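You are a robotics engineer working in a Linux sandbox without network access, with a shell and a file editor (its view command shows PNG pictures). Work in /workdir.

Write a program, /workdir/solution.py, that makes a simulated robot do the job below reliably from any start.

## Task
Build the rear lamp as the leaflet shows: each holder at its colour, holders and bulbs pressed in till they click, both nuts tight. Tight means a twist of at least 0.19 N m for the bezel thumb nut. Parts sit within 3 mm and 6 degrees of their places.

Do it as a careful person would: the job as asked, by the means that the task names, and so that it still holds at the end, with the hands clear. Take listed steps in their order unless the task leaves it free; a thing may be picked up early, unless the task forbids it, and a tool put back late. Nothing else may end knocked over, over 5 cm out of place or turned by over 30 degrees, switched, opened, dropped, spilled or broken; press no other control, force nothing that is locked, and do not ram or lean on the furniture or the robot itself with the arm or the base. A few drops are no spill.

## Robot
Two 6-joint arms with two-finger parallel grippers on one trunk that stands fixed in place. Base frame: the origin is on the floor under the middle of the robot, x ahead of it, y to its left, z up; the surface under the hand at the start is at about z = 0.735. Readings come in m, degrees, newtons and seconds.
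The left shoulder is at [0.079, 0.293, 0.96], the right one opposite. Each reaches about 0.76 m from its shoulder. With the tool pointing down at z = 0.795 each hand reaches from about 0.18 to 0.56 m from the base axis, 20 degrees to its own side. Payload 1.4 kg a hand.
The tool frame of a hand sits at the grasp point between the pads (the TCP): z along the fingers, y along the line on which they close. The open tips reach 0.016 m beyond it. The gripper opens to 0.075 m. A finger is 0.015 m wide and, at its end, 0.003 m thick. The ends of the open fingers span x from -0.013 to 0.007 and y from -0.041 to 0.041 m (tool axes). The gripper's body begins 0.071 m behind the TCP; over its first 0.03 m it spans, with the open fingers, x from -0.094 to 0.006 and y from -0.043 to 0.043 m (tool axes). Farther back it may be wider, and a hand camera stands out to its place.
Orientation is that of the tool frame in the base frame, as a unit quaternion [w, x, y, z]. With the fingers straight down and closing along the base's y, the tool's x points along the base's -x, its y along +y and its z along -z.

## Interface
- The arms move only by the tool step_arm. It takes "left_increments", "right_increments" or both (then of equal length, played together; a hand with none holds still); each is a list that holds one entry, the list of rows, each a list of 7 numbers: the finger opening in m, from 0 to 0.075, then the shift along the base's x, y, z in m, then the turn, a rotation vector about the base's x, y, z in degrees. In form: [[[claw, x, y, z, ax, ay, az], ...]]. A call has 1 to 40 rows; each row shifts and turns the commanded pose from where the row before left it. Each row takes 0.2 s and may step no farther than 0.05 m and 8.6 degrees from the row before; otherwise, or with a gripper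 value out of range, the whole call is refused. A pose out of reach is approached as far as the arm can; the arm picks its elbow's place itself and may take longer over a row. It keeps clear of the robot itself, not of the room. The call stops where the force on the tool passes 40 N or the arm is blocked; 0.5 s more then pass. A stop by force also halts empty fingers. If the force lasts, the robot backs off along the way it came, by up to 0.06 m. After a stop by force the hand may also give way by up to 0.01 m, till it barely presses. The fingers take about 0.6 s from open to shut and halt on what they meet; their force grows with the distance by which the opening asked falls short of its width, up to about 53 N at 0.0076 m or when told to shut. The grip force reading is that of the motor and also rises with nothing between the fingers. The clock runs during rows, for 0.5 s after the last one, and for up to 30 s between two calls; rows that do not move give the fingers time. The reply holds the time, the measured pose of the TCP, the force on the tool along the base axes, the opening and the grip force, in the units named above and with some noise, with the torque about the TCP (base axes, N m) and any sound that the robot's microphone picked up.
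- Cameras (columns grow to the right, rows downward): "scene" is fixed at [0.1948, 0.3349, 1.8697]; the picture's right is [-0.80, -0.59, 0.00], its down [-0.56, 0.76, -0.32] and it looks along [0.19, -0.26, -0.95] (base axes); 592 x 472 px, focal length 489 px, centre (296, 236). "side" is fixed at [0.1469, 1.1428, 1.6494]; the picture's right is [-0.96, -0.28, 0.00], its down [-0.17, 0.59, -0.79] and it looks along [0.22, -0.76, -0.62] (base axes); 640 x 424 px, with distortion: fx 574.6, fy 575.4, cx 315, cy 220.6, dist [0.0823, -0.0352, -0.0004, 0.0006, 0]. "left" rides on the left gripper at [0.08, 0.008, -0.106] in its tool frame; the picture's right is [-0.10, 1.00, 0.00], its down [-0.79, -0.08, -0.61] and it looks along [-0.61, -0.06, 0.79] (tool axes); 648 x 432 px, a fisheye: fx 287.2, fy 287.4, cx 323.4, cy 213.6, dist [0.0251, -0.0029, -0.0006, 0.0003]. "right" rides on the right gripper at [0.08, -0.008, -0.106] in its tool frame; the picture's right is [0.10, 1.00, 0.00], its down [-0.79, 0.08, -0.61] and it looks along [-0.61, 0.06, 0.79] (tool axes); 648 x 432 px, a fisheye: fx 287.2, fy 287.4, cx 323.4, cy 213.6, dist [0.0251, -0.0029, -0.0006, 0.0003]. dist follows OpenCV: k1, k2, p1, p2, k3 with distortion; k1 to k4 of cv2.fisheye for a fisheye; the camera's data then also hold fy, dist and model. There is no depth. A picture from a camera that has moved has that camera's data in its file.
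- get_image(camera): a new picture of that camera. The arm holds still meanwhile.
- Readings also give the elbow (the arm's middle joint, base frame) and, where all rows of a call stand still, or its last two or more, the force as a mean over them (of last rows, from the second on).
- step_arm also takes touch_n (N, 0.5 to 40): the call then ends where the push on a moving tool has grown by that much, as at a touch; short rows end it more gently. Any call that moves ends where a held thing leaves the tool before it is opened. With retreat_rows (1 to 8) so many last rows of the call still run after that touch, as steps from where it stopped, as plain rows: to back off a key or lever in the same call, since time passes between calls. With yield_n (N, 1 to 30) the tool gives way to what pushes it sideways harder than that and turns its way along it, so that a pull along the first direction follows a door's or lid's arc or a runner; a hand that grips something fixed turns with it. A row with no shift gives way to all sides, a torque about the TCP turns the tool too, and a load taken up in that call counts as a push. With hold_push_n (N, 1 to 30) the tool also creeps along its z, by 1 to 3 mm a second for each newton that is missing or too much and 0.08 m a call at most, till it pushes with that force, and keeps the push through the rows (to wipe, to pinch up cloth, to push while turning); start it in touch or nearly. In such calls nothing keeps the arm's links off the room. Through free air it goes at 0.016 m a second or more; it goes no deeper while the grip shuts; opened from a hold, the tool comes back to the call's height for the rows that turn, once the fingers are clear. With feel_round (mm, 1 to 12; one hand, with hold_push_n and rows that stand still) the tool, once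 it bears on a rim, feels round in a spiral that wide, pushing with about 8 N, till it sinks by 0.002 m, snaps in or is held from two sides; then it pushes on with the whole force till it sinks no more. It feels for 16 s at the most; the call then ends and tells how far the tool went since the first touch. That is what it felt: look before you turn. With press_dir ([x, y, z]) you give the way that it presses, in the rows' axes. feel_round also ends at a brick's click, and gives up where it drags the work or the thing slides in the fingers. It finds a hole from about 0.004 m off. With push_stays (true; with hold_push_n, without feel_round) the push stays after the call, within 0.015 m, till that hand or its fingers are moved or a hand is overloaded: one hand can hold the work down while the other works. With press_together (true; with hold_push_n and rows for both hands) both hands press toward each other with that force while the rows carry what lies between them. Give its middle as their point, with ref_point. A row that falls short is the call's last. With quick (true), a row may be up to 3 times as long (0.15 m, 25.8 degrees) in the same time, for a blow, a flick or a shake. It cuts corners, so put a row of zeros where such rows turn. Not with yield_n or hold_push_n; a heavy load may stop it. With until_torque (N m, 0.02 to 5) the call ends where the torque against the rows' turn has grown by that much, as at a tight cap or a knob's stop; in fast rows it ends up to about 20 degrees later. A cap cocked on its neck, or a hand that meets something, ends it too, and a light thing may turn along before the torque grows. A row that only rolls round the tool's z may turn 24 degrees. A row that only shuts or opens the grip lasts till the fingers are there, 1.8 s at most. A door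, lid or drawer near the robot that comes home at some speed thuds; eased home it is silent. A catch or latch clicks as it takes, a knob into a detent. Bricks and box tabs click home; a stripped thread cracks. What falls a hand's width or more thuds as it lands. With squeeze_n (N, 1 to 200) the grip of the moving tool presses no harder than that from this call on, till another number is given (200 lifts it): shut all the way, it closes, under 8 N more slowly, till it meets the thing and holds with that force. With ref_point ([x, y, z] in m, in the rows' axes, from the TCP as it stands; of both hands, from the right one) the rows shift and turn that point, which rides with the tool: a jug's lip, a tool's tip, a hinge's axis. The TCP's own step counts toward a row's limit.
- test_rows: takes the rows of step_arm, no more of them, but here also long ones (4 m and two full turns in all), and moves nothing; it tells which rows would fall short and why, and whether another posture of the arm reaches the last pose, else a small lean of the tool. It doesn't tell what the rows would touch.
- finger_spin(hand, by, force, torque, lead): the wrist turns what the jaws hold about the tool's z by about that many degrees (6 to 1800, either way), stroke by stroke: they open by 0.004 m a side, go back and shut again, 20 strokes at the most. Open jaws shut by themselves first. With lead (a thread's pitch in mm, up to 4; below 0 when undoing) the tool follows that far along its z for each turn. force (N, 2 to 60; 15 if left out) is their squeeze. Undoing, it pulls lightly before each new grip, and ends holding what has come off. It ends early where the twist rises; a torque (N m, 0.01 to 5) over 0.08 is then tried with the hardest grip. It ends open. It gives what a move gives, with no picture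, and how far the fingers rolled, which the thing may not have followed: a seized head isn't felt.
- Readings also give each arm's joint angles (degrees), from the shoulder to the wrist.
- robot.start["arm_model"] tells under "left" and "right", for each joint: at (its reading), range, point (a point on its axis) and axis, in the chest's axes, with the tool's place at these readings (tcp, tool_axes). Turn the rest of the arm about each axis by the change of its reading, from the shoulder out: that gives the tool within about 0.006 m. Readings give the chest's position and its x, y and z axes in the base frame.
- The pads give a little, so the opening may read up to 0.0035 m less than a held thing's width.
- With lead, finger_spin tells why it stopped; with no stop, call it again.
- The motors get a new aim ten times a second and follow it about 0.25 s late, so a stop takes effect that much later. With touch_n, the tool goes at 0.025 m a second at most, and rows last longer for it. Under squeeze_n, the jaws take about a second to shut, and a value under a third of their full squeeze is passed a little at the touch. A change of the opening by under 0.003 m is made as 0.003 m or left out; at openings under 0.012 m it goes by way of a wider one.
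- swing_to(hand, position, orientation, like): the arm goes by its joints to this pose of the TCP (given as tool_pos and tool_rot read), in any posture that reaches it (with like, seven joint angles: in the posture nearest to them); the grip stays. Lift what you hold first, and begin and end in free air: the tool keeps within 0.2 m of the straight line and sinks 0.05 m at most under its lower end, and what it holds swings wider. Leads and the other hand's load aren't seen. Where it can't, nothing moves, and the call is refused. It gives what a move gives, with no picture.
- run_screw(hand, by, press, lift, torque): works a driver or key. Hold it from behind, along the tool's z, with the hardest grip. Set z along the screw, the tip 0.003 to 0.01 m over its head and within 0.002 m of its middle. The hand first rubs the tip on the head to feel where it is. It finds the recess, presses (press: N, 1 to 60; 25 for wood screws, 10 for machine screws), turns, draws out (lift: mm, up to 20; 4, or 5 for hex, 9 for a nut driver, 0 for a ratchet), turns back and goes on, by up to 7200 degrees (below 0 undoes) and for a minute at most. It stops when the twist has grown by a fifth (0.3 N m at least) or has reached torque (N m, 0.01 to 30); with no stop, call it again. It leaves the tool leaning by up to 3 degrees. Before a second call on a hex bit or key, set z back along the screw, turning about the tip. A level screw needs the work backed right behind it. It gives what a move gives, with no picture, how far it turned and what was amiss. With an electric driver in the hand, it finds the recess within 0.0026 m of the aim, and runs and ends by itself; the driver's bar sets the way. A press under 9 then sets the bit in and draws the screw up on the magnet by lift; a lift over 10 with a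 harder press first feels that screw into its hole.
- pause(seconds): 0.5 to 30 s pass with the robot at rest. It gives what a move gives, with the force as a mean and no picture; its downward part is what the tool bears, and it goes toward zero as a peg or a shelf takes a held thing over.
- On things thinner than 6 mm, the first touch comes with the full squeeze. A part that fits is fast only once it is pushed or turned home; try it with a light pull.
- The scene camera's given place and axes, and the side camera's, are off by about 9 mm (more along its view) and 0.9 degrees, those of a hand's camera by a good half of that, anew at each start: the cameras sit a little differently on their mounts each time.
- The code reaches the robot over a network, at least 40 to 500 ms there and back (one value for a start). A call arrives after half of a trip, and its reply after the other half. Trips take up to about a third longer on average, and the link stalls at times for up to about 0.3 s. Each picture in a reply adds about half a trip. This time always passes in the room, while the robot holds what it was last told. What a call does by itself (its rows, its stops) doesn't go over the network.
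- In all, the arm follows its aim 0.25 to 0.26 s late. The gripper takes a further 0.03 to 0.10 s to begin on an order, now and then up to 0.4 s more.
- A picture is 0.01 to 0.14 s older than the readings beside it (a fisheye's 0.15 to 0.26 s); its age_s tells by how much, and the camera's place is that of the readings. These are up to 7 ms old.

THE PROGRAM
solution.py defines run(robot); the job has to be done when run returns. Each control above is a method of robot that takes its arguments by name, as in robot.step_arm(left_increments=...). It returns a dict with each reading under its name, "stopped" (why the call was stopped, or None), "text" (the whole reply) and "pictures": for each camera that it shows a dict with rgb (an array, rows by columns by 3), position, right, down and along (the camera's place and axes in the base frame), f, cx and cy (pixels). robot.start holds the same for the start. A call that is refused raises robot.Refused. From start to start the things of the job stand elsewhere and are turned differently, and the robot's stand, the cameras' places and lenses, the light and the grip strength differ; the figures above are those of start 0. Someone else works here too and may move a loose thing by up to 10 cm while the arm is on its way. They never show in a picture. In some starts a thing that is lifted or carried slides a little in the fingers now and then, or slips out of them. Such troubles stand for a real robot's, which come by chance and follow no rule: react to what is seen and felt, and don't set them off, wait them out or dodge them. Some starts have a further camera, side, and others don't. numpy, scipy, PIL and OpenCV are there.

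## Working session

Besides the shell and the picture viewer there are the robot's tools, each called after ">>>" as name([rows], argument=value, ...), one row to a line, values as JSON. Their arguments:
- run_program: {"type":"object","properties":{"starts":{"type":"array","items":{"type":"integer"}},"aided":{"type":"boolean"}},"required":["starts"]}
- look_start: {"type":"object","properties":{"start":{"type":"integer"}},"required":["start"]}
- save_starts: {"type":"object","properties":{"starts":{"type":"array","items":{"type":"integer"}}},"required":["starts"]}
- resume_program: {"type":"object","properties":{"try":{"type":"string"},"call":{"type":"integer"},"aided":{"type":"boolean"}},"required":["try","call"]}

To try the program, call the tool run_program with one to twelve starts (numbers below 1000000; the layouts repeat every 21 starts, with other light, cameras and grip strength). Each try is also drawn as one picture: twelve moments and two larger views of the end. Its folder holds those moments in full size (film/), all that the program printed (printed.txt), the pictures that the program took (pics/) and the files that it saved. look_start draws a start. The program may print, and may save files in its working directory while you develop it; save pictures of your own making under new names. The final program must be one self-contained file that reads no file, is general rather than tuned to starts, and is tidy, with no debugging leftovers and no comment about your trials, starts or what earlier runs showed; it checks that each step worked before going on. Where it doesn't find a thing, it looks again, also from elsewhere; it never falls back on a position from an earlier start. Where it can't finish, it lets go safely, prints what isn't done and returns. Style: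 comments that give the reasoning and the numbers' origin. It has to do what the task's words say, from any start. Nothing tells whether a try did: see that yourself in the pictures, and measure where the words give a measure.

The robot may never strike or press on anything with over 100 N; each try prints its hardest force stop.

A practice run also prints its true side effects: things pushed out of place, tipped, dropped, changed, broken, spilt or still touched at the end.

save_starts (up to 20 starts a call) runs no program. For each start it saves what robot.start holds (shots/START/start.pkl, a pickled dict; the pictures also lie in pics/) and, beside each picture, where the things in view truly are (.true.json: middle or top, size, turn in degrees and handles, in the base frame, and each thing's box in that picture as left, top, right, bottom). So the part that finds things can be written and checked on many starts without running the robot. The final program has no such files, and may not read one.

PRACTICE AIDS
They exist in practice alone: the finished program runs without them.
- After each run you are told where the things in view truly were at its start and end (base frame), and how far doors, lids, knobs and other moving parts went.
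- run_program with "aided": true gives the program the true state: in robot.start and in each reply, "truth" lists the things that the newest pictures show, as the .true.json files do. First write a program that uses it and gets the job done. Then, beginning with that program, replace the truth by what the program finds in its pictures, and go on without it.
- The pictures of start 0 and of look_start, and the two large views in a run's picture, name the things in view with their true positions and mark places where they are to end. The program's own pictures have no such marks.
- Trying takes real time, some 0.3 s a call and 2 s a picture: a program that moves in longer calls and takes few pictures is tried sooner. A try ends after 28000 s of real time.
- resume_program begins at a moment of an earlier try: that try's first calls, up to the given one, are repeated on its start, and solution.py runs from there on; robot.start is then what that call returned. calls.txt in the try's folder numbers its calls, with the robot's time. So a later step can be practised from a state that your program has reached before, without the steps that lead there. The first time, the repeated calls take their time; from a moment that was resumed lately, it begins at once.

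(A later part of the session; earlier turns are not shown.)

>>> run_program(starts=[230,231,244,245,246,247,248,250])

```text
start 230: the program ran to its end; ended at 3833 s after 1933 calls; force stops 0; side effects: none; picture: runs/036_start230/film.png
truly, at the start (base frame, m): rear lamp housing middle [0.488, 0.059, 0.771], turned -87.0 degrees; reflector cup middle [0.438, 0.589, 0.753], turned 66.0 degrees; amber lens middle [0.622, 0.476, 0.763], turned 51.0 degrees; reflector cup middle [0.465, 0.485, 0.757], turned 28.0 degrees; red lens middle [0.664, 0.333, 0.754], turned -18.0 degrees; reflector cup middle [0.496, 0.392, 0.757], turned 180.0 degrees; red lens middle [0.546, 0.598, 0.76], turned 48.0 degrees; reflector cup middle [0.496, 0.316, 0.757], turned 180.0 degrees; clear lens middle [0.572, 0.35, 0.763], turned 75.0 degrees; lamp bezel middle [0.614, 0.1, 0.761], turned -88.0 degrees; orange bulb holder middle [0.488, -0.186, 0.76], turned -1.0 degrees; amber flasher bulb middle [0.538, -0.263, 0.768], turned -1.0 degrees; red bulb holder middle [0.484, -0.338, 0.76], turned -1.0 degrees; clear signal bulb middle [0.61, -0.502, 0.745], turned -12.0 degrees; blue bulb holder middle [0.437, -0.403, 0.747], turned 143.0 degrees; clear signal bulb middle [0.536, -0.339, 0.768], turned -1.0 degrees
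truly, at the end (base frame, m): rear lamp housing middle [0.297, 0.0, 0.771], turned -90.0 degrees; reflector cup middle [0.298, -0.101, 0.768], turned -61.0 degrees; amber lens middle [0.296, 0.102, 0.794], turned -55.0 degrees; reflector cup middle [0.297, -0.034, 0.768], turned -103.0 degrees; red lens middle [0.297, 0.034, 0.794], turned -168.0 degrees; reflector cup middle [0.297, 0.034, 0.768], turned -6.0 degrees; red lens middle [0.297, -0.034, 0.794], turned 156.0 degrees; reflector cup middle [0.297, 0.102, 0.768], turned 133.0 degrees; clear lens middle [0.298, -0.102, 0.794], turned 161.0 degrees; lamp bezel middle [0.297, -0.001, 0.787], turned 90.0 degrees; orange bulb holder middle [0.297, 0.102, 0.76], turned 22.0 degrees; amber flasher bulb middle [0.297, 0.102, 0.784], turned 20.0 degrees; red bulb holder middle [0.297, 0.034, 0.76], turned -24.0 degrees; clear signal bulb middle [0.298, -0.102, 0.784], turned -113.0 degrees; blue bulb holder middle [0.297, -0.034, 0.76], turned -129.0 degrees; clear signal bulb middle [0.297, -0.034, 0.784], turned 28.0 degrees
Stopped, because the fingers cannot get at the brass nut. Not done: brass nut, last check

start 231: the program ran to its end; ended at 3281 s after 1602 calls; force stops 0; side effects: none; picture: runs/036_start231/film.png
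truly, at the start (base frame, m): rear lamp housing middle [0.45, 0.015, 0.771], turned -90.0 degrees; reflector cup middle [0.471, 0.544, 0.754], turned 21.0 degrees; amber lens middle [0.534, 0.418, 0.763], turned 180.0 degrees; reflector cup middle [0.446, 0.418, 0.757], turned 180.0 degrees; red lens middle [0.692, 0.311, 0.754], turned -146.0 degrees; reflector cup middle [0.446, 0.342, 0.757], turned 180.0 degrees; red lens middle [0.557, 0.512, 0.763], turned 13.0 degrees; reflector cup middle [0.461, 0.243, 0.757], turned 166.0 degrees; clear lens middle [0.567, 0.234, 0.76], turned -2.0 degrees; lamp bezel middle [0.578, -0.002, 0.761], turned -83.0 degrees; orange bulb holder middle [0.418, -0.185, 0.746], turned 106.0 degrees; amber flasher bulb middle [0.485, -0.312, 0.768], turned 0.0 degrees; red bulb holder middle [0.369, -0.411, 0.747], turned 31.0 degrees; clear signal bulb middle [0.522, -0.447, 0.754], turned -36.0 degrees; blue bulb holder middle [0.423, -0.556, 0.747], turned 107.0 degrees; clear signal bulb middle [0.459, -0.383, 0.768], turned 142.0 degrees
truly, at the end (base frame, m): rear lamp housing middle [0.311, -0.001, 0.771], turned -91.0 degrees; reflector cup middle [0.308, -0.103, 0.768], turned -130.0 degrees; amber lens middle [0.312, 0.101, 0.794], turned 144.0 degrees; reflector cup middle [0.309, -0.035, 0.768], turned -92.0 degrees; red lens middle [0.311, 0.033, 0.794], turned 106.0 degrees; reflector cup middle [0.311, 0.034, 0.768], turned 6.0 degrees; red lens middle [0.31, -0.035, 0.794], turned 122.0 degrees; reflector cup middle [0.312, 0.101, 0.768], turned 90.0 degrees; clear lens middle [0.309, -0.103, 0.794], turned -99.0 degrees; lamp bezel middle [0.31, -0.001, 0.786], turned 89.0 degrees; amber flasher bulb middle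 [0.312, 0.101, 0.784], turned 178.0 degrees; clear signal bulb middle [0.309, -0.103, 0.784], turned 150.0 degrees; white bulb holder middle [0.309, -0.103, 0.76], turned 6.0 degrees; bezel thumb nut middle [0.308, -0.163, 0.797], turned 132.0 degrees; bezel thumb nut middle [0.313, 0.161, 0.797], turned -107.0 degrees; bulb holder board middle [0.485, -0.35, 0.746], turned 0.0 degrees
The lamp is built.

start 244: the program ran to its end; ended at 2906 s after 1616 calls; force stops 0; side effects: none; picture: runs/036_start244/film.png
truly, at the start (base frame, m): rear lamp housing middle [0.511, 0.08, 0.771], turned -88.0 degrees; reflector cup middle [0.487, 0.586, 0.756], turned -88.0 degrees; amber lens middle [0.584, 0.468, 0.763], turned -180.0 degrees; reflector cup middle [0.504, 0.504, 0.757], turned -114.0 degrees; red lens middle [0.677, 0.423, 0.754], turned -106.0 degrees; reflector cup middle [0.496, 0.392, 0.757], turned 180.0 degrees; red lens middle [0.582, 0.598, 0.76], turned 1.0 degrees; reflector cup middle [0.496, 0.316, 0.757], turned 180.0 degrees; clear lens middle [0.584, 0.392, 0.763], turned -180.0 degrees; lamp bezel middle [0.631, 0.093, 0.761], turned -87.0 degrees; orange bulb holder middle [0.468, -0.123, 0.746], turned 56.0 degrees; amber flasher bulb middle [0.564, -0.292, 0.754], turned 157.0 degrees; red bulb holder middle [0.43, -0.304, 0.747], turned -128.0 degrees; clear signal bulb middle [0.509, -0.462, 0.749], turned 19.0 degrees; blue bulb holder middle [0.386, -0.413, 0.747], turned -22.0 degrees; clear signal bulb middle [0.571, -0.371, 0.754], turned 2.0 degrees
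truly, at the end (base frame, m): rear lamp housing middle [0.297, -0.005, 0.771], turned -92.0 degrees; reflector cup middle [0.294, -0.107, 0.768], turned 38.0 degrees; amber lens middle [0.3, 0.097, 0.794], turned 63.0 degrees; reflector cup middle [0.296, -0.039, 0.768], turned 128.0 degrees; red lens middle [0.298, 0.029, 0.794], turned 121.0 degrees; reflector cup middle [0.298, 0.029, 0.768], turned 77.0 degrees; red lens middle [0.296, -0.039, 0.794], turned -94.0 degrees; reflector cup middle [0.3, 0.097, 0.768], turned -79.0 degrees; clear lens middle [0.294, -0.107, 0.794], turned -89.0 degrees; lamp bezel middle [0.297, -0.005, 0.786], turned -92.0 degrees; orange bulb holder middle [0.301, 0.097, 0.76], turned 61.0 degrees; amber flasher bulb middle [0.301, 0.097, 0.784], turned -117.0 degrees; red bulb holder middle [0.298, 0.029, 0.76], turned -167.0 degrees; clear signal bulb middle [0.294, -0.107, 0.784], turned -174.0 degrees; blue bulb holder middle [0.296, -0.039, 0.76], turned -114.0 degrees; clear signal bulb middle [0.296, -0.039, 0.784], turned -156.0 degrees
The lamp is built.

start 245: the program ran to its end; ended at 2953 s after 1502 calls; force stops 0; side effects: none; picture: runs/036_start245/film.png
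truly, at the start (base frame, m): rear lamp housing middle [0.45, 0.065, 0.771], turned -90.0 degrees; reflector cup middle [0.457, 0.549, 0.757], turned 58.0 degrees; amber lens middle [0.534, 0.468, 0.763], turned 180.0 degrees; reflector cup middle [0.446, 0.468, 0.757], turned 180.0 degrees; red lens middle [0.597, 0.303, 0.759], turned -15.0 degrees; reflector cup middle [0.41, 0.393, 0.757], turned 32.0 degrees; red lens middle [0.579, 0.585, 0.759], turned -101.0 degrees; reflector cup middle [0.412, 0.308, 0.757], turned -60.0 degrees; clear lens middle [0.693, 0.402, 0.754], turned 73.0 degrees; lamp bezel middle [0.594, 0.048, 0.761], turned -88.0 degrees; orange bulb holder middle [0.433, -0.186, 0.76], turned 0.0 degrees; amber flasher bulb middle [0.528, -0.286, 0.754], turned -95.0 degrees; red bulb holder middle [0.433, -0.338, 0.76], turned 0.0 degrees; clear signal bulb middle [0.553, -0.467, 0.749], turned 148.0 degrees; blue bulb holder middle [0.412, -0.483, 0.746], turned 176.0 degrees; clear signal bulb middle [0.485, -0.338, 0.768], turned 0.0 degrees
truly, at the end (base frame, m): rear lamp housing middle [0.296, 0.003, 0.771], turned -90.0 degrees; reflector cup middle [0.296, -0.099, 0.768], turned 33.0 degrees; amber lens middle [0.296, 0.105, 0.794], turned -31.0 degrees; reflector cup middle [0.296, -0.03, 0.768], turned 33.0 degrees; red lens middle [0.296, 0.037, 0.794], turned -148.0 degrees; reflector cup middle [0.296, 0.038, 0.768], turned -89.0 degrees; red lens middle [0.296, -0.031, 0.794], turned 146.0 degrees; reflector cup middle [0.296, 0.105, 0.768], turned 82.0 degrees; clear lens middle [0.296, -0.099, 0.794], turned 0.0 degrees; lamp bezel middle [0.296, 0.003, 0.786], turned 90.0 degrees; orange bulb holder middle [0.296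, 0.105, 0.76], turned -5.0 degrees; amber flasher bulb middle [0.296, 0.105, 0.784], turned -127.0 degrees; red bulb holder middle [0.296, 0.037, 0.76], turned -41.0 degrees; clear signal bulb middle [0.296, -0.099, 0.784], turned -10.0 degrees; blue bulb holder middle [0.296, -0.031, 0.76], turned -64.0 degrees; clear signal bulb middle [0.296, -0.031, 0.784], turned -162.0 degrees
The lamp is built.

start 246: the program ran to its end; ended at 3124 s after 1651 calls; force stops 0; side effects: none; picture: runs/036_start246/film.png
truly, at the start (base frame, m): rear lamp housing middle [0.45, 0.015, 0.771], turned -90.0 degrees; reflector cup middle [0.398, 0.527, 0.754], turned 78.0 degrees; amber lens middle [0.534, 0.418, 0.763], turned 180.0 degrees; reflector cup middle [0.479, 0.526, 0.757], turned -83.0 degrees; red lens middle [0.582, 0.246, 0.76], turned -91.0 degrees; reflector cup middle [0.422, 0.339, 0.757], turned -150.0 degrees; red lens middle [0.56, 0.496, 0.763], turned 170.0 degrees; reflector cup middle [0.638, 0.358, 0.748], turned 41.0 degrees; clear lens middle [0.466, 0.244, 0.763], turned 102.0 degrees; lamp bezel middle [0.594, -0.006, 0.761], turned -90.0 degrees; orange bulb holder middle [0.43, -0.186, 0.749], turned 133.0 degrees; amber flasher bulb middle [0.516, -0.3, 0.754], turned -5.0 degrees; red bulb holder middle [0.354, -0.439, 0.747], turned 38.0 degrees; clear signal bulb middle [0.516, -0.473, 0.754], turned 151.0 degrees; blue bulb holder middle [0.433, -0.464, 0.76], turned 0.0 degrees; clear signal bulb middle [0.458, -0.423, 0.768], turned -172.0 degrees
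truly, at the end (base frame, m): rear lamp housing middle [0.297, -0.002, 0.771], turned -90.0 degrees; reflector cup middle [0.297, -0.037, 0.768], turned -40.0 degrees; amber lens middle [0.296, 0.099, 0.794], turned 77.0 degrees; reflector cup middle [0.297, -0.104, 0.768], turned 22.0 degrees; red lens middle [0.297, 0.031, 0.794], turned 158.0 degrees; reflector cup middle [0.297, 0.1, 0.768], turned -36.0 degrees; red lens middle [0.297, -0.036, 0.794], turned 139.0 degrees; reflector cup middle [0.297, 0.032, 0.768], turned -124.0 degrees; clear lens middle [0.297, -0.104, 0.794], turned 29.0 degrees; lamp bezel middle [0.296, -0.002, 0.786], turned 90.0 degrees; orange bulb holder middle [0.297, 0.1, 0.76], turned -15.0 degrees; amber flasher bulb middle [0.297, 0.1, 0.784], turned -179.0 degrees; red bulb holder middle [0.297, 0.032, 0.76], turned 90.0 degrees; clear signal bulb middle [0.297, -0.104, 0.784], turned -179.0 degrees; blue bulb holder middle [0.297, -0.036, 0.76], turned 168.0 degrees; clear signal bulb middle [0.297, -0.036, 0.784], turned 150.0 degrees
The lamp is built.

start 247: the program ran to its end; ended at 3621 s after 1930 calls; force stops 0; side effects: none; picture: runs/036_start247/film.png
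truly, at the start (base frame, m): rear lamp housing middle [0.466, 0.013, 0.771], turned -94.0 degrees; reflector cup middle [0.455, 0.496, 0.757], turned -22.0 degrees; amber lens middle [0.584, 0.418, 0.763], turned -180.0 degrees; reflector cup middle [0.496, 0.418, 0.757], turned 180.0 degrees; red lens middle [0.567, 0.244, 0.763], turned 94.0 degrees; reflector cup middle [0.681, 0.328, 0.748], turned 125.0 degrees; red lens middle [0.606, 0.543, 0.76], turned 68.0 degrees; reflector cup middle [0.496, 0.266, 0.757], turned -180.0 degrees; clear lens middle [0.584, 0.342, 0.763], turned -180.0 degrees; lamp bezel middle [0.614, 0.001, 0.761], turned -93.0 degrees; orange bulb holder middle [0.458, -0.208, 0.755], turned -20.0 degrees; amber flasher bulb middle [0.564, -0.344, 0.754], turned 167.0 degrees; red bulb holder middle [0.437, -0.368, 0.747], turned 167.0 degrees; clear signal bulb middle [0.568, -0.482, 0.754], turned 136.0 degrees; blue bulb holder middle [0.442, -0.482, 0.749], turned 154.0 degrees; clear signal bulb middle [0.564, -0.407, 0.754], turned 23.0 degrees
truly, at the end (base frame, m): rear lamp housing middle [0.311, -0.001, 0.771], turned -90.0 degrees; reflector cup middle [0.311, -0.102, 0.768], turned 125.0 degrees; amber lens middle [0.309, 0.101, 0.794], turned -18.0 degrees; reflector cup middle [0.31, 0.033, 0.768], turned 93.0 degrees; red lens middle [0.31, 0.034, 0.794], turned 6.0 degrees; reflector cup middle [0.31, -0.035, 0.768], turned -23.0 degrees; red lens middle [0.31, -0.034, 0.794], turned -99.0 degrees; reflector cup middle [0.31, 0.101, 0.768], turned 28.0 degrees; clear lens middle [0.311, -0.102, 0.794], turned 70.0 degrees; lamp bezel middle [0.31, 0.0, 0.786], turned 90.0 degrees; orange bulb holder middle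 [0.31, 0.101, 0.76], turned 22.0 degrees; amber flasher bulb middle [0.31, 0.101, 0.784], turned -173.0 degrees; red bulb holder middle [0.311, 0.033, 0.76], turned -77.0 degrees; clear signal bulb middle [0.311, -0.103, 0.784], turned 165.0 degrees; blue bulb holder middle [0.311, -0.035, 0.76], turned 58.0 degrees; clear signal bulb middle [0.311, -0.035, 0.784], turned -166.0 degrees
The lamp is built.

start 248: the program ran to its end; ended at 2733 s after 1525 calls; force stops 0; side effects: none; picture: runs/036_start248/film.png
truly, at the start (base frame, m): rear lamp housing middle [0.469, 0.052, 0.771], turned -83.0 degrees; reflector cup middle [0.496, 0.544, 0.757], turned -180.0 degrees; amber lens middle [0.574, 0.455, 0.763], turned 22.0 degrees; reflector cup middle [0.496, 0.468, 0.757], turned -180.0 degrees; red lens middle [0.617, 0.34, 0.763], turned 12.0 degrees; reflector cup middle [0.461, 0.402, 0.757], turned -90.0 degrees; red lens middle [0.584, 0.544, 0.763], turned -180.0 degrees; reflector cup middle [0.461, 0.293, 0.757], turned -40.0 degrees; clear lens middle [0.725, 0.301, 0.754], turned 82.0 degrees; lamp bezel middle [0.615, 0.054, 0.761], turned -89.0 degrees; orange bulb holder middle [0.483, -0.186, 0.76], turned 0.0 degrees; amber flasher bulb middle [0.574, -0.254, 0.754], turned -166.0 degrees; red bulb holder middle [0.483, -0.338, 0.76], turned 0.0 degrees; clear signal bulb middle [0.504, -0.458, 0.75], turned -5.0 degrees; blue bulb holder middle [0.392, -0.418, 0.747], turned -37.0 degrees; clear signal bulb middle [0.535, -0.338, 0.768], turned 0.0 degrees
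truly, at the end (base frame, m): rear lamp housing middle [0.304, -0.005, 0.771], turned -91.0 degrees; reflector cup middle [0.302, -0.107, 0.768], turned -85.0 degrees; amber lens middle [0.305, 0.096, 0.794], turned -81.0 degrees; reflector cup middle [0.303, -0.039, 0.768], turned 127.0 degrees; red lens middle [0.304, 0.028, 0.794], turned 100.0 degrees; reflector cup middle [0.304, 0.028, 0.768], turned 107.0 degrees; red lens middle [0.303, -0.039, 0.794], turned 78.0 degrees; clear lens middle [0.302, -0.107, 0.794], turned 20.0 degrees; lamp bezel middle [0.303, -0.005, 0.786], turned 89.0 degrees; orange bulb holder middle [0.305, 0.097, 0.76], turned 27.0 degrees; amber flasher bulb middle [0.305, 0.097, 0.784], turned -120.0 degrees; red bulb holder middle [0.304, 0.029, 0.76], turned 11.0 degrees; clear signal bulb middle [0.302, -0.107, 0.784], turned -156.0 degrees; blue bulb holder middle [0.303, -0.039, 0.76], turned 113.0 degrees; clear signal bulb middle [0.303, -0.039, 0.784], turned -13.0 degrees; white bulb holder middle [0.302, -0.107, 0.76], turned -32.0 degrees
The lamp is built.

start 250: the program ran to its end; ended at 4338 s after 2039 calls; force stops 0; side effects: none; picture: runs/036_start250/film.png
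truly, at the start (base frame, m): rear lamp housing middle [0.455, -0.037, 0.771], turned -92.0 degrees; reflector cup middle [0.417, 0.452, 0.757], turned 48.0 degrees; amber lens middle [0.529, 0.369, 0.763], turned 179.0 degrees; reflector cup middle [0.441, 0.371, 0.757], turned 179.0 degrees; red lens middle [0.521, 0.243, 0.763], turned -150.0 degrees; reflector cup middle [0.409, 0.293, 0.757], turned -31.0 degrees; red lens middle [0.511, 0.461, 0.763], turned 65.0 degrees; reflector cup middle [0.437, 0.219, 0.757], turned 179.0 degrees; clear lens middle [0.646, 0.292, 0.754], turned -130.0 degrees; lamp bezel middle [0.577, -0.022, 0.761], turned -84.0 degrees; orange bulb holder middle [0.433, -0.286, 0.76], turned 0.0 degrees; amber flasher bulb middle [0.517, -0.356, 0.754], turned 151.0 degrees; red bulb holder middle [0.375, -0.491, 0.747], turned -132.0 degrees; clear signal bulb middle [0.559, -0.57, 0.745], turned 148.0 degrees; blue bulb holder middle [0.384, -0.575, 0.747], turned -115.0 degrees; clear signal bulb middle [0.485, -0.438, 0.768], turned 0.0 degrees
truly, at the end (base frame, m): rear lamp housing middle [0.307, -0.002, 0.771], turned -91.0 degrees; reflector cup middle [0.305, -0.104, 0.768], turned -98.0 degrees; amber lens middle [0.307, 0.1, 0.794], turned -82.0 degrees; reflector cup middle [0.306, -0.037, 0.768], turned 78.0 degrees; red lens middle [0.307, 0.032, 0.794], turned -147.0 degrees; reflector cup middle [0.307, 0.032, 0.768], turned 53.0 degrees; red lens middle [0.306, -0.037, 0.794], turned -48.0 degrees; reflector cup middle [0.308, 0.1, 0.768], turned 106.0 degrees; clear lens middle [0.305, -0.104, 0.794], turned 102.0 degrees; lamp bezel middle [0.306, -0.002, 0.786], turned 89.0 degrees; orange bulb holder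 middle [0.307, 0.1, 0.76], turned 49.0 degrees; amber flasher bulb middle [0.307, 0.1, 0.784], turned -126.0 degrees; red bulb holder middle [0.307, 0.032, 0.76], turned 143.0 degrees; clear signal bulb middle [0.306, -0.104, 0.784], turned 114.0 degrees; blue bulb holder middle [0.306, -0.036, 0.76], turned 158.0 degrees; clear signal bulb middle [0.306, -0.036, 0.784], turned 94.0 degrees
The lamp is built.
```

```bash
cd /workdir; for r in runs/036_*; do echo == $r; grep -E "TROUBLE|   at |FINISH|>>|view slid|AIM OFF|narrow way|clearing" $r/out.txt | grep -v "heard: snap$" | grep -v "heard: click$" | cut -c1-200 | head -50; done
```

```text
== runs/036_start230
[1044] TROUBLE a lens does not sit right
[1044]    at inspect_lamp:2391 < work:2691
[1323] view slid [4. 2. 0.] 0.48 0.22
[1680] TROUBLE the fingers cannot get at the brass nut
[1680]    at take:2405 < put_in:2429 < work:2699
[1722] TROUBLE the fingers cannot get at the brass nut
[1722]    at take:2405 < put_in:2429 < work:2699
[1764] TROUBLE the fingers cannot get at the brass nut
[1764]    at take:2405 < put_in:2429 < work:2699
[1806] TROUBLE the fingers cannot get at the brass nut
[1806]    at take:2405 < put_in:2429 < work:2699
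[1848] TROUBLE the fingers cannot get at the brass nut
[1848]    at take:2405 < put_in:2429 < work:2699
[1890] TROUBLE the fingers cannot get at the brass nut
[1890]    at take:2405 < put_in:2429 < work:2699
[1932] TROUBLE the fingers cannot get at the brass nut
[1932]    at take:2405 < put_in:2429 < work:2699
[1933] FINISH [('nut', 'brass'), ('check', 'last')] 3832.70 real=7088 cpu=308 rss=466
== runs/036_start231
[159] view slid [5. 2. 0.] 1.07 0.58
[1070] view slid [2. 4. 0.] 0.53 0.25
[1287] TROUBLE the thing is no longer where it was
[1287]    at reach_for:2234 < pick_up:2257 < take:2406 < put_in:2429 < work:2699
[1435]    >> step_arm stopped in row 23 (left hand): the torque grew by the amount asked; the commanded pose is now the measured one
[1545]    >> step_arm stopped in row 15 (right hand): the torque grew by the amount asked; the commanded pose is now the measured one
[1602] FINISH [('check', 'last')] 3280.70 real=7747 cpu=240 rss=369
== runs/036_start244
[258] narrow way 3.00
[274] narrow way 8.00
[1415]    >> step_arm stopped in row 22 (left hand): the torque grew by the amount asked; the commanded pose is now the measured one
[1561]    >> step_arm stopped in row 16 (right hand): the torque grew by the amount asked; the commanded pose is now the measured one
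[1616] FINISH [('check', 'last')] 2905.70 real=7105 cpu=245 rss=379
== runs/036_start245
[207] clearing away white holder
[1346]    >> step_arm stopped in row 21 (left hand): the torque grew by the amount asked; the commanded pose is now the measured one
[1460]    >> step_arm stopped in row 16 (right hand): the torque grew by the amount asked; the commanded pose is now the measured one
[1502] FINISH [('check', 'last')] 2952.80 real=6922 cpu=234 rss=364
== runs/036_start246
[1317]    >> step_arm stopped in row 4 (left hand): the held thing left the tool; the commanded pose is now the measured one
[1317] TROUBLE a move was stopped (stopped in row 4 (left hand): the held thing left the tool; the commanded pose is now the measured one)
[1317]    at run:1488 < go:1508 < travel:1959 < line_up:2457 < insert:2535 < assemble:2466 < put_in:2431 < work:2699
[1595]    >> step_arm stopped in row 14 (right hand): the torque grew by the amount asked; the commanded pose is now the measured one
[1651] FINISH [('check', 'last')] 3124.00 real=7210 cpu=239 rss=360
== runs/036_start247
[1]    >> step_arm head pan, tilt: [3.1, 56.8]
[2]    >> step_arm head pan, tilt: [3.1, 56.8]
[3]    >> step_arm head pan, tilt: [3.1, 56.8]
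[4]    >> step_arm head pan, tilt: [3.1, 56.8]
[6]    >> step_arm head pan, tilt: [3.1, 56.8]
[8]    >> step_arm head pan, tilt: [3.1, 56.8]
[10]    >> step_arm head pan, tilt: [3.1, 56.8]
[12]    >> step_arm head pan, tilt: [3.1, 56.8]
[14]    >> step_arm head pan, tilt: [3.1, 56.8]
[16]    >> step_arm head pan, tilt: [3.1, 56.8]
[18]    >> step_arm head pan, tilt: [3.1, 56.8]
[20]    >> step_arm head pan, tilt: [3.1, 56.8]
[22]    >> step_arm head pan, tilt: [3.1, 56.8]
[24]    >> step_arm head pan, tilt: [3.1, 56.8]
[26]    >> step_arm head pan, tilt: [3.1, 56.8]
[28]    >> step_arm head pan, tilt: [3.1, 56.8]
[30]    >> step_arm head pan, tilt: [3.1, 56.8]
[31]    >> step_arm head pan, tilt: [3.1, 56.8]
[32]    >> step_arm head pan, tilt: [3.1, 56.8]
[34]    >> step_arm head pan, tilt: [3.1, 56.8]
[36]    >> step_arm head pan, tilt: [3.1, 56.8]
[38]    >> step_arm head pan, tilt: [3.1, 56.8]
[40]    >> step_arm head pan, tilt: [3.1, 56.8]
[42]    >> step_arm head pan, tilt: [3.1, 56.8]
[44]    >> step_arm head pan, tilt: [3.1, 56.8]
[46]    >> step_arm head pan, tilt: [3.1, 56.8]
[48]    >> step_arm head pan, tilt: [3.1, 56.8]
[50]    >> step_arm head pan, tilt: [3.1, 56.8]
[52]    >> step_arm head pan, tilt: [3.1, 56.8]
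[54]    >> step_arm head pan, tilt: [3.1, 56.8]
[56]    >> step_arm head pan, tilt: [3.1, 56.8]
[58]    >> step_arm head pan, tilt: [3.1, 56.8]
[59]    >> step_arm head pan, tilt: [3.1, 56.8]
[61]    >> step_arm head pan, tilt: [3.1, 56.8]
[63]    >> step_arm head pan, tilt: [3.1, 56.8]
[65]    >> step_arm head pan, tilt: [3.1, 56.8]
[67]    >> step_arm head pan, tilt: [3.1, 56.8]
[69]    >> step_arm head pan, tilt: [3.1, 56.8]
[71]    >> step_arm head pan, tilt: [3.1, 56.8]
[73]    >> step_arm head pan, tilt: [3.1, 56.8]
[75]    >> step_arm head pan, tilt: [3.1, 56.8]
[77]    >> step_arm head pan, tilt: [3.1, 56.8]
[79]    >> step_arm head pan, tilt: [3.1, 56.8]
[81]    >> step_arm head pan, tilt: [3.1, 56.8]
[83]    >> step_arm head pan, tilt: [3.1, 56.8]
[85]    >> step_arm head pan, tilt: [3.1, 56.8]
[87]    >> step_arm head pan, tilt: [3.1, 56.8]
[89]    >> step_arm head pan, tilt: [3.1, 56.8]
[91]    >> step_arm head pan, tilt: [3.1, 56.8]
[93]    >> step_arm head pan, tilt: [3.1, 56.8]
== runs/036_start248
[377] TROUBLE the thing has slipped in the fingers
[377]    at check_load:2270 < pick_up:2262 < take:2406 < put_in:2429 < work:2699
[1346]    >> step_arm stopped in row 3 (left hand): the torque grew by the amount asked; the commanded pose is now the measured one
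[1472]    >> step_arm stopped in row 15 (right hand): the torque grew by the amount asked; the commanded pose is now the measured one
[1525] FINISH [('check', 'last')] 2732.50 real=6528 cpu=237 rss=359
== runs/036_start250
[81] AIM OFF right [ 0.27 -0.56  8.12 -0.08 -0.28  0.28]
[635] TROUBLE the hand has met something on its way down
[635]    at reach_for:2240 < pick_up:2257 < take:2406 < put_in:2429 < work:2699
[1110] TROUBLE a lens does not sit right
[1110]    at inspect_lamp:2391 < work:2691
[1761]    >> step_arm stopped in row 23 (left hand): the torque grew by the amount asked; the commanded pose is now the measured one
[2039] FINISH [('check', 'last')] 4337.50 real=8537 cpu=310 rss=478
```

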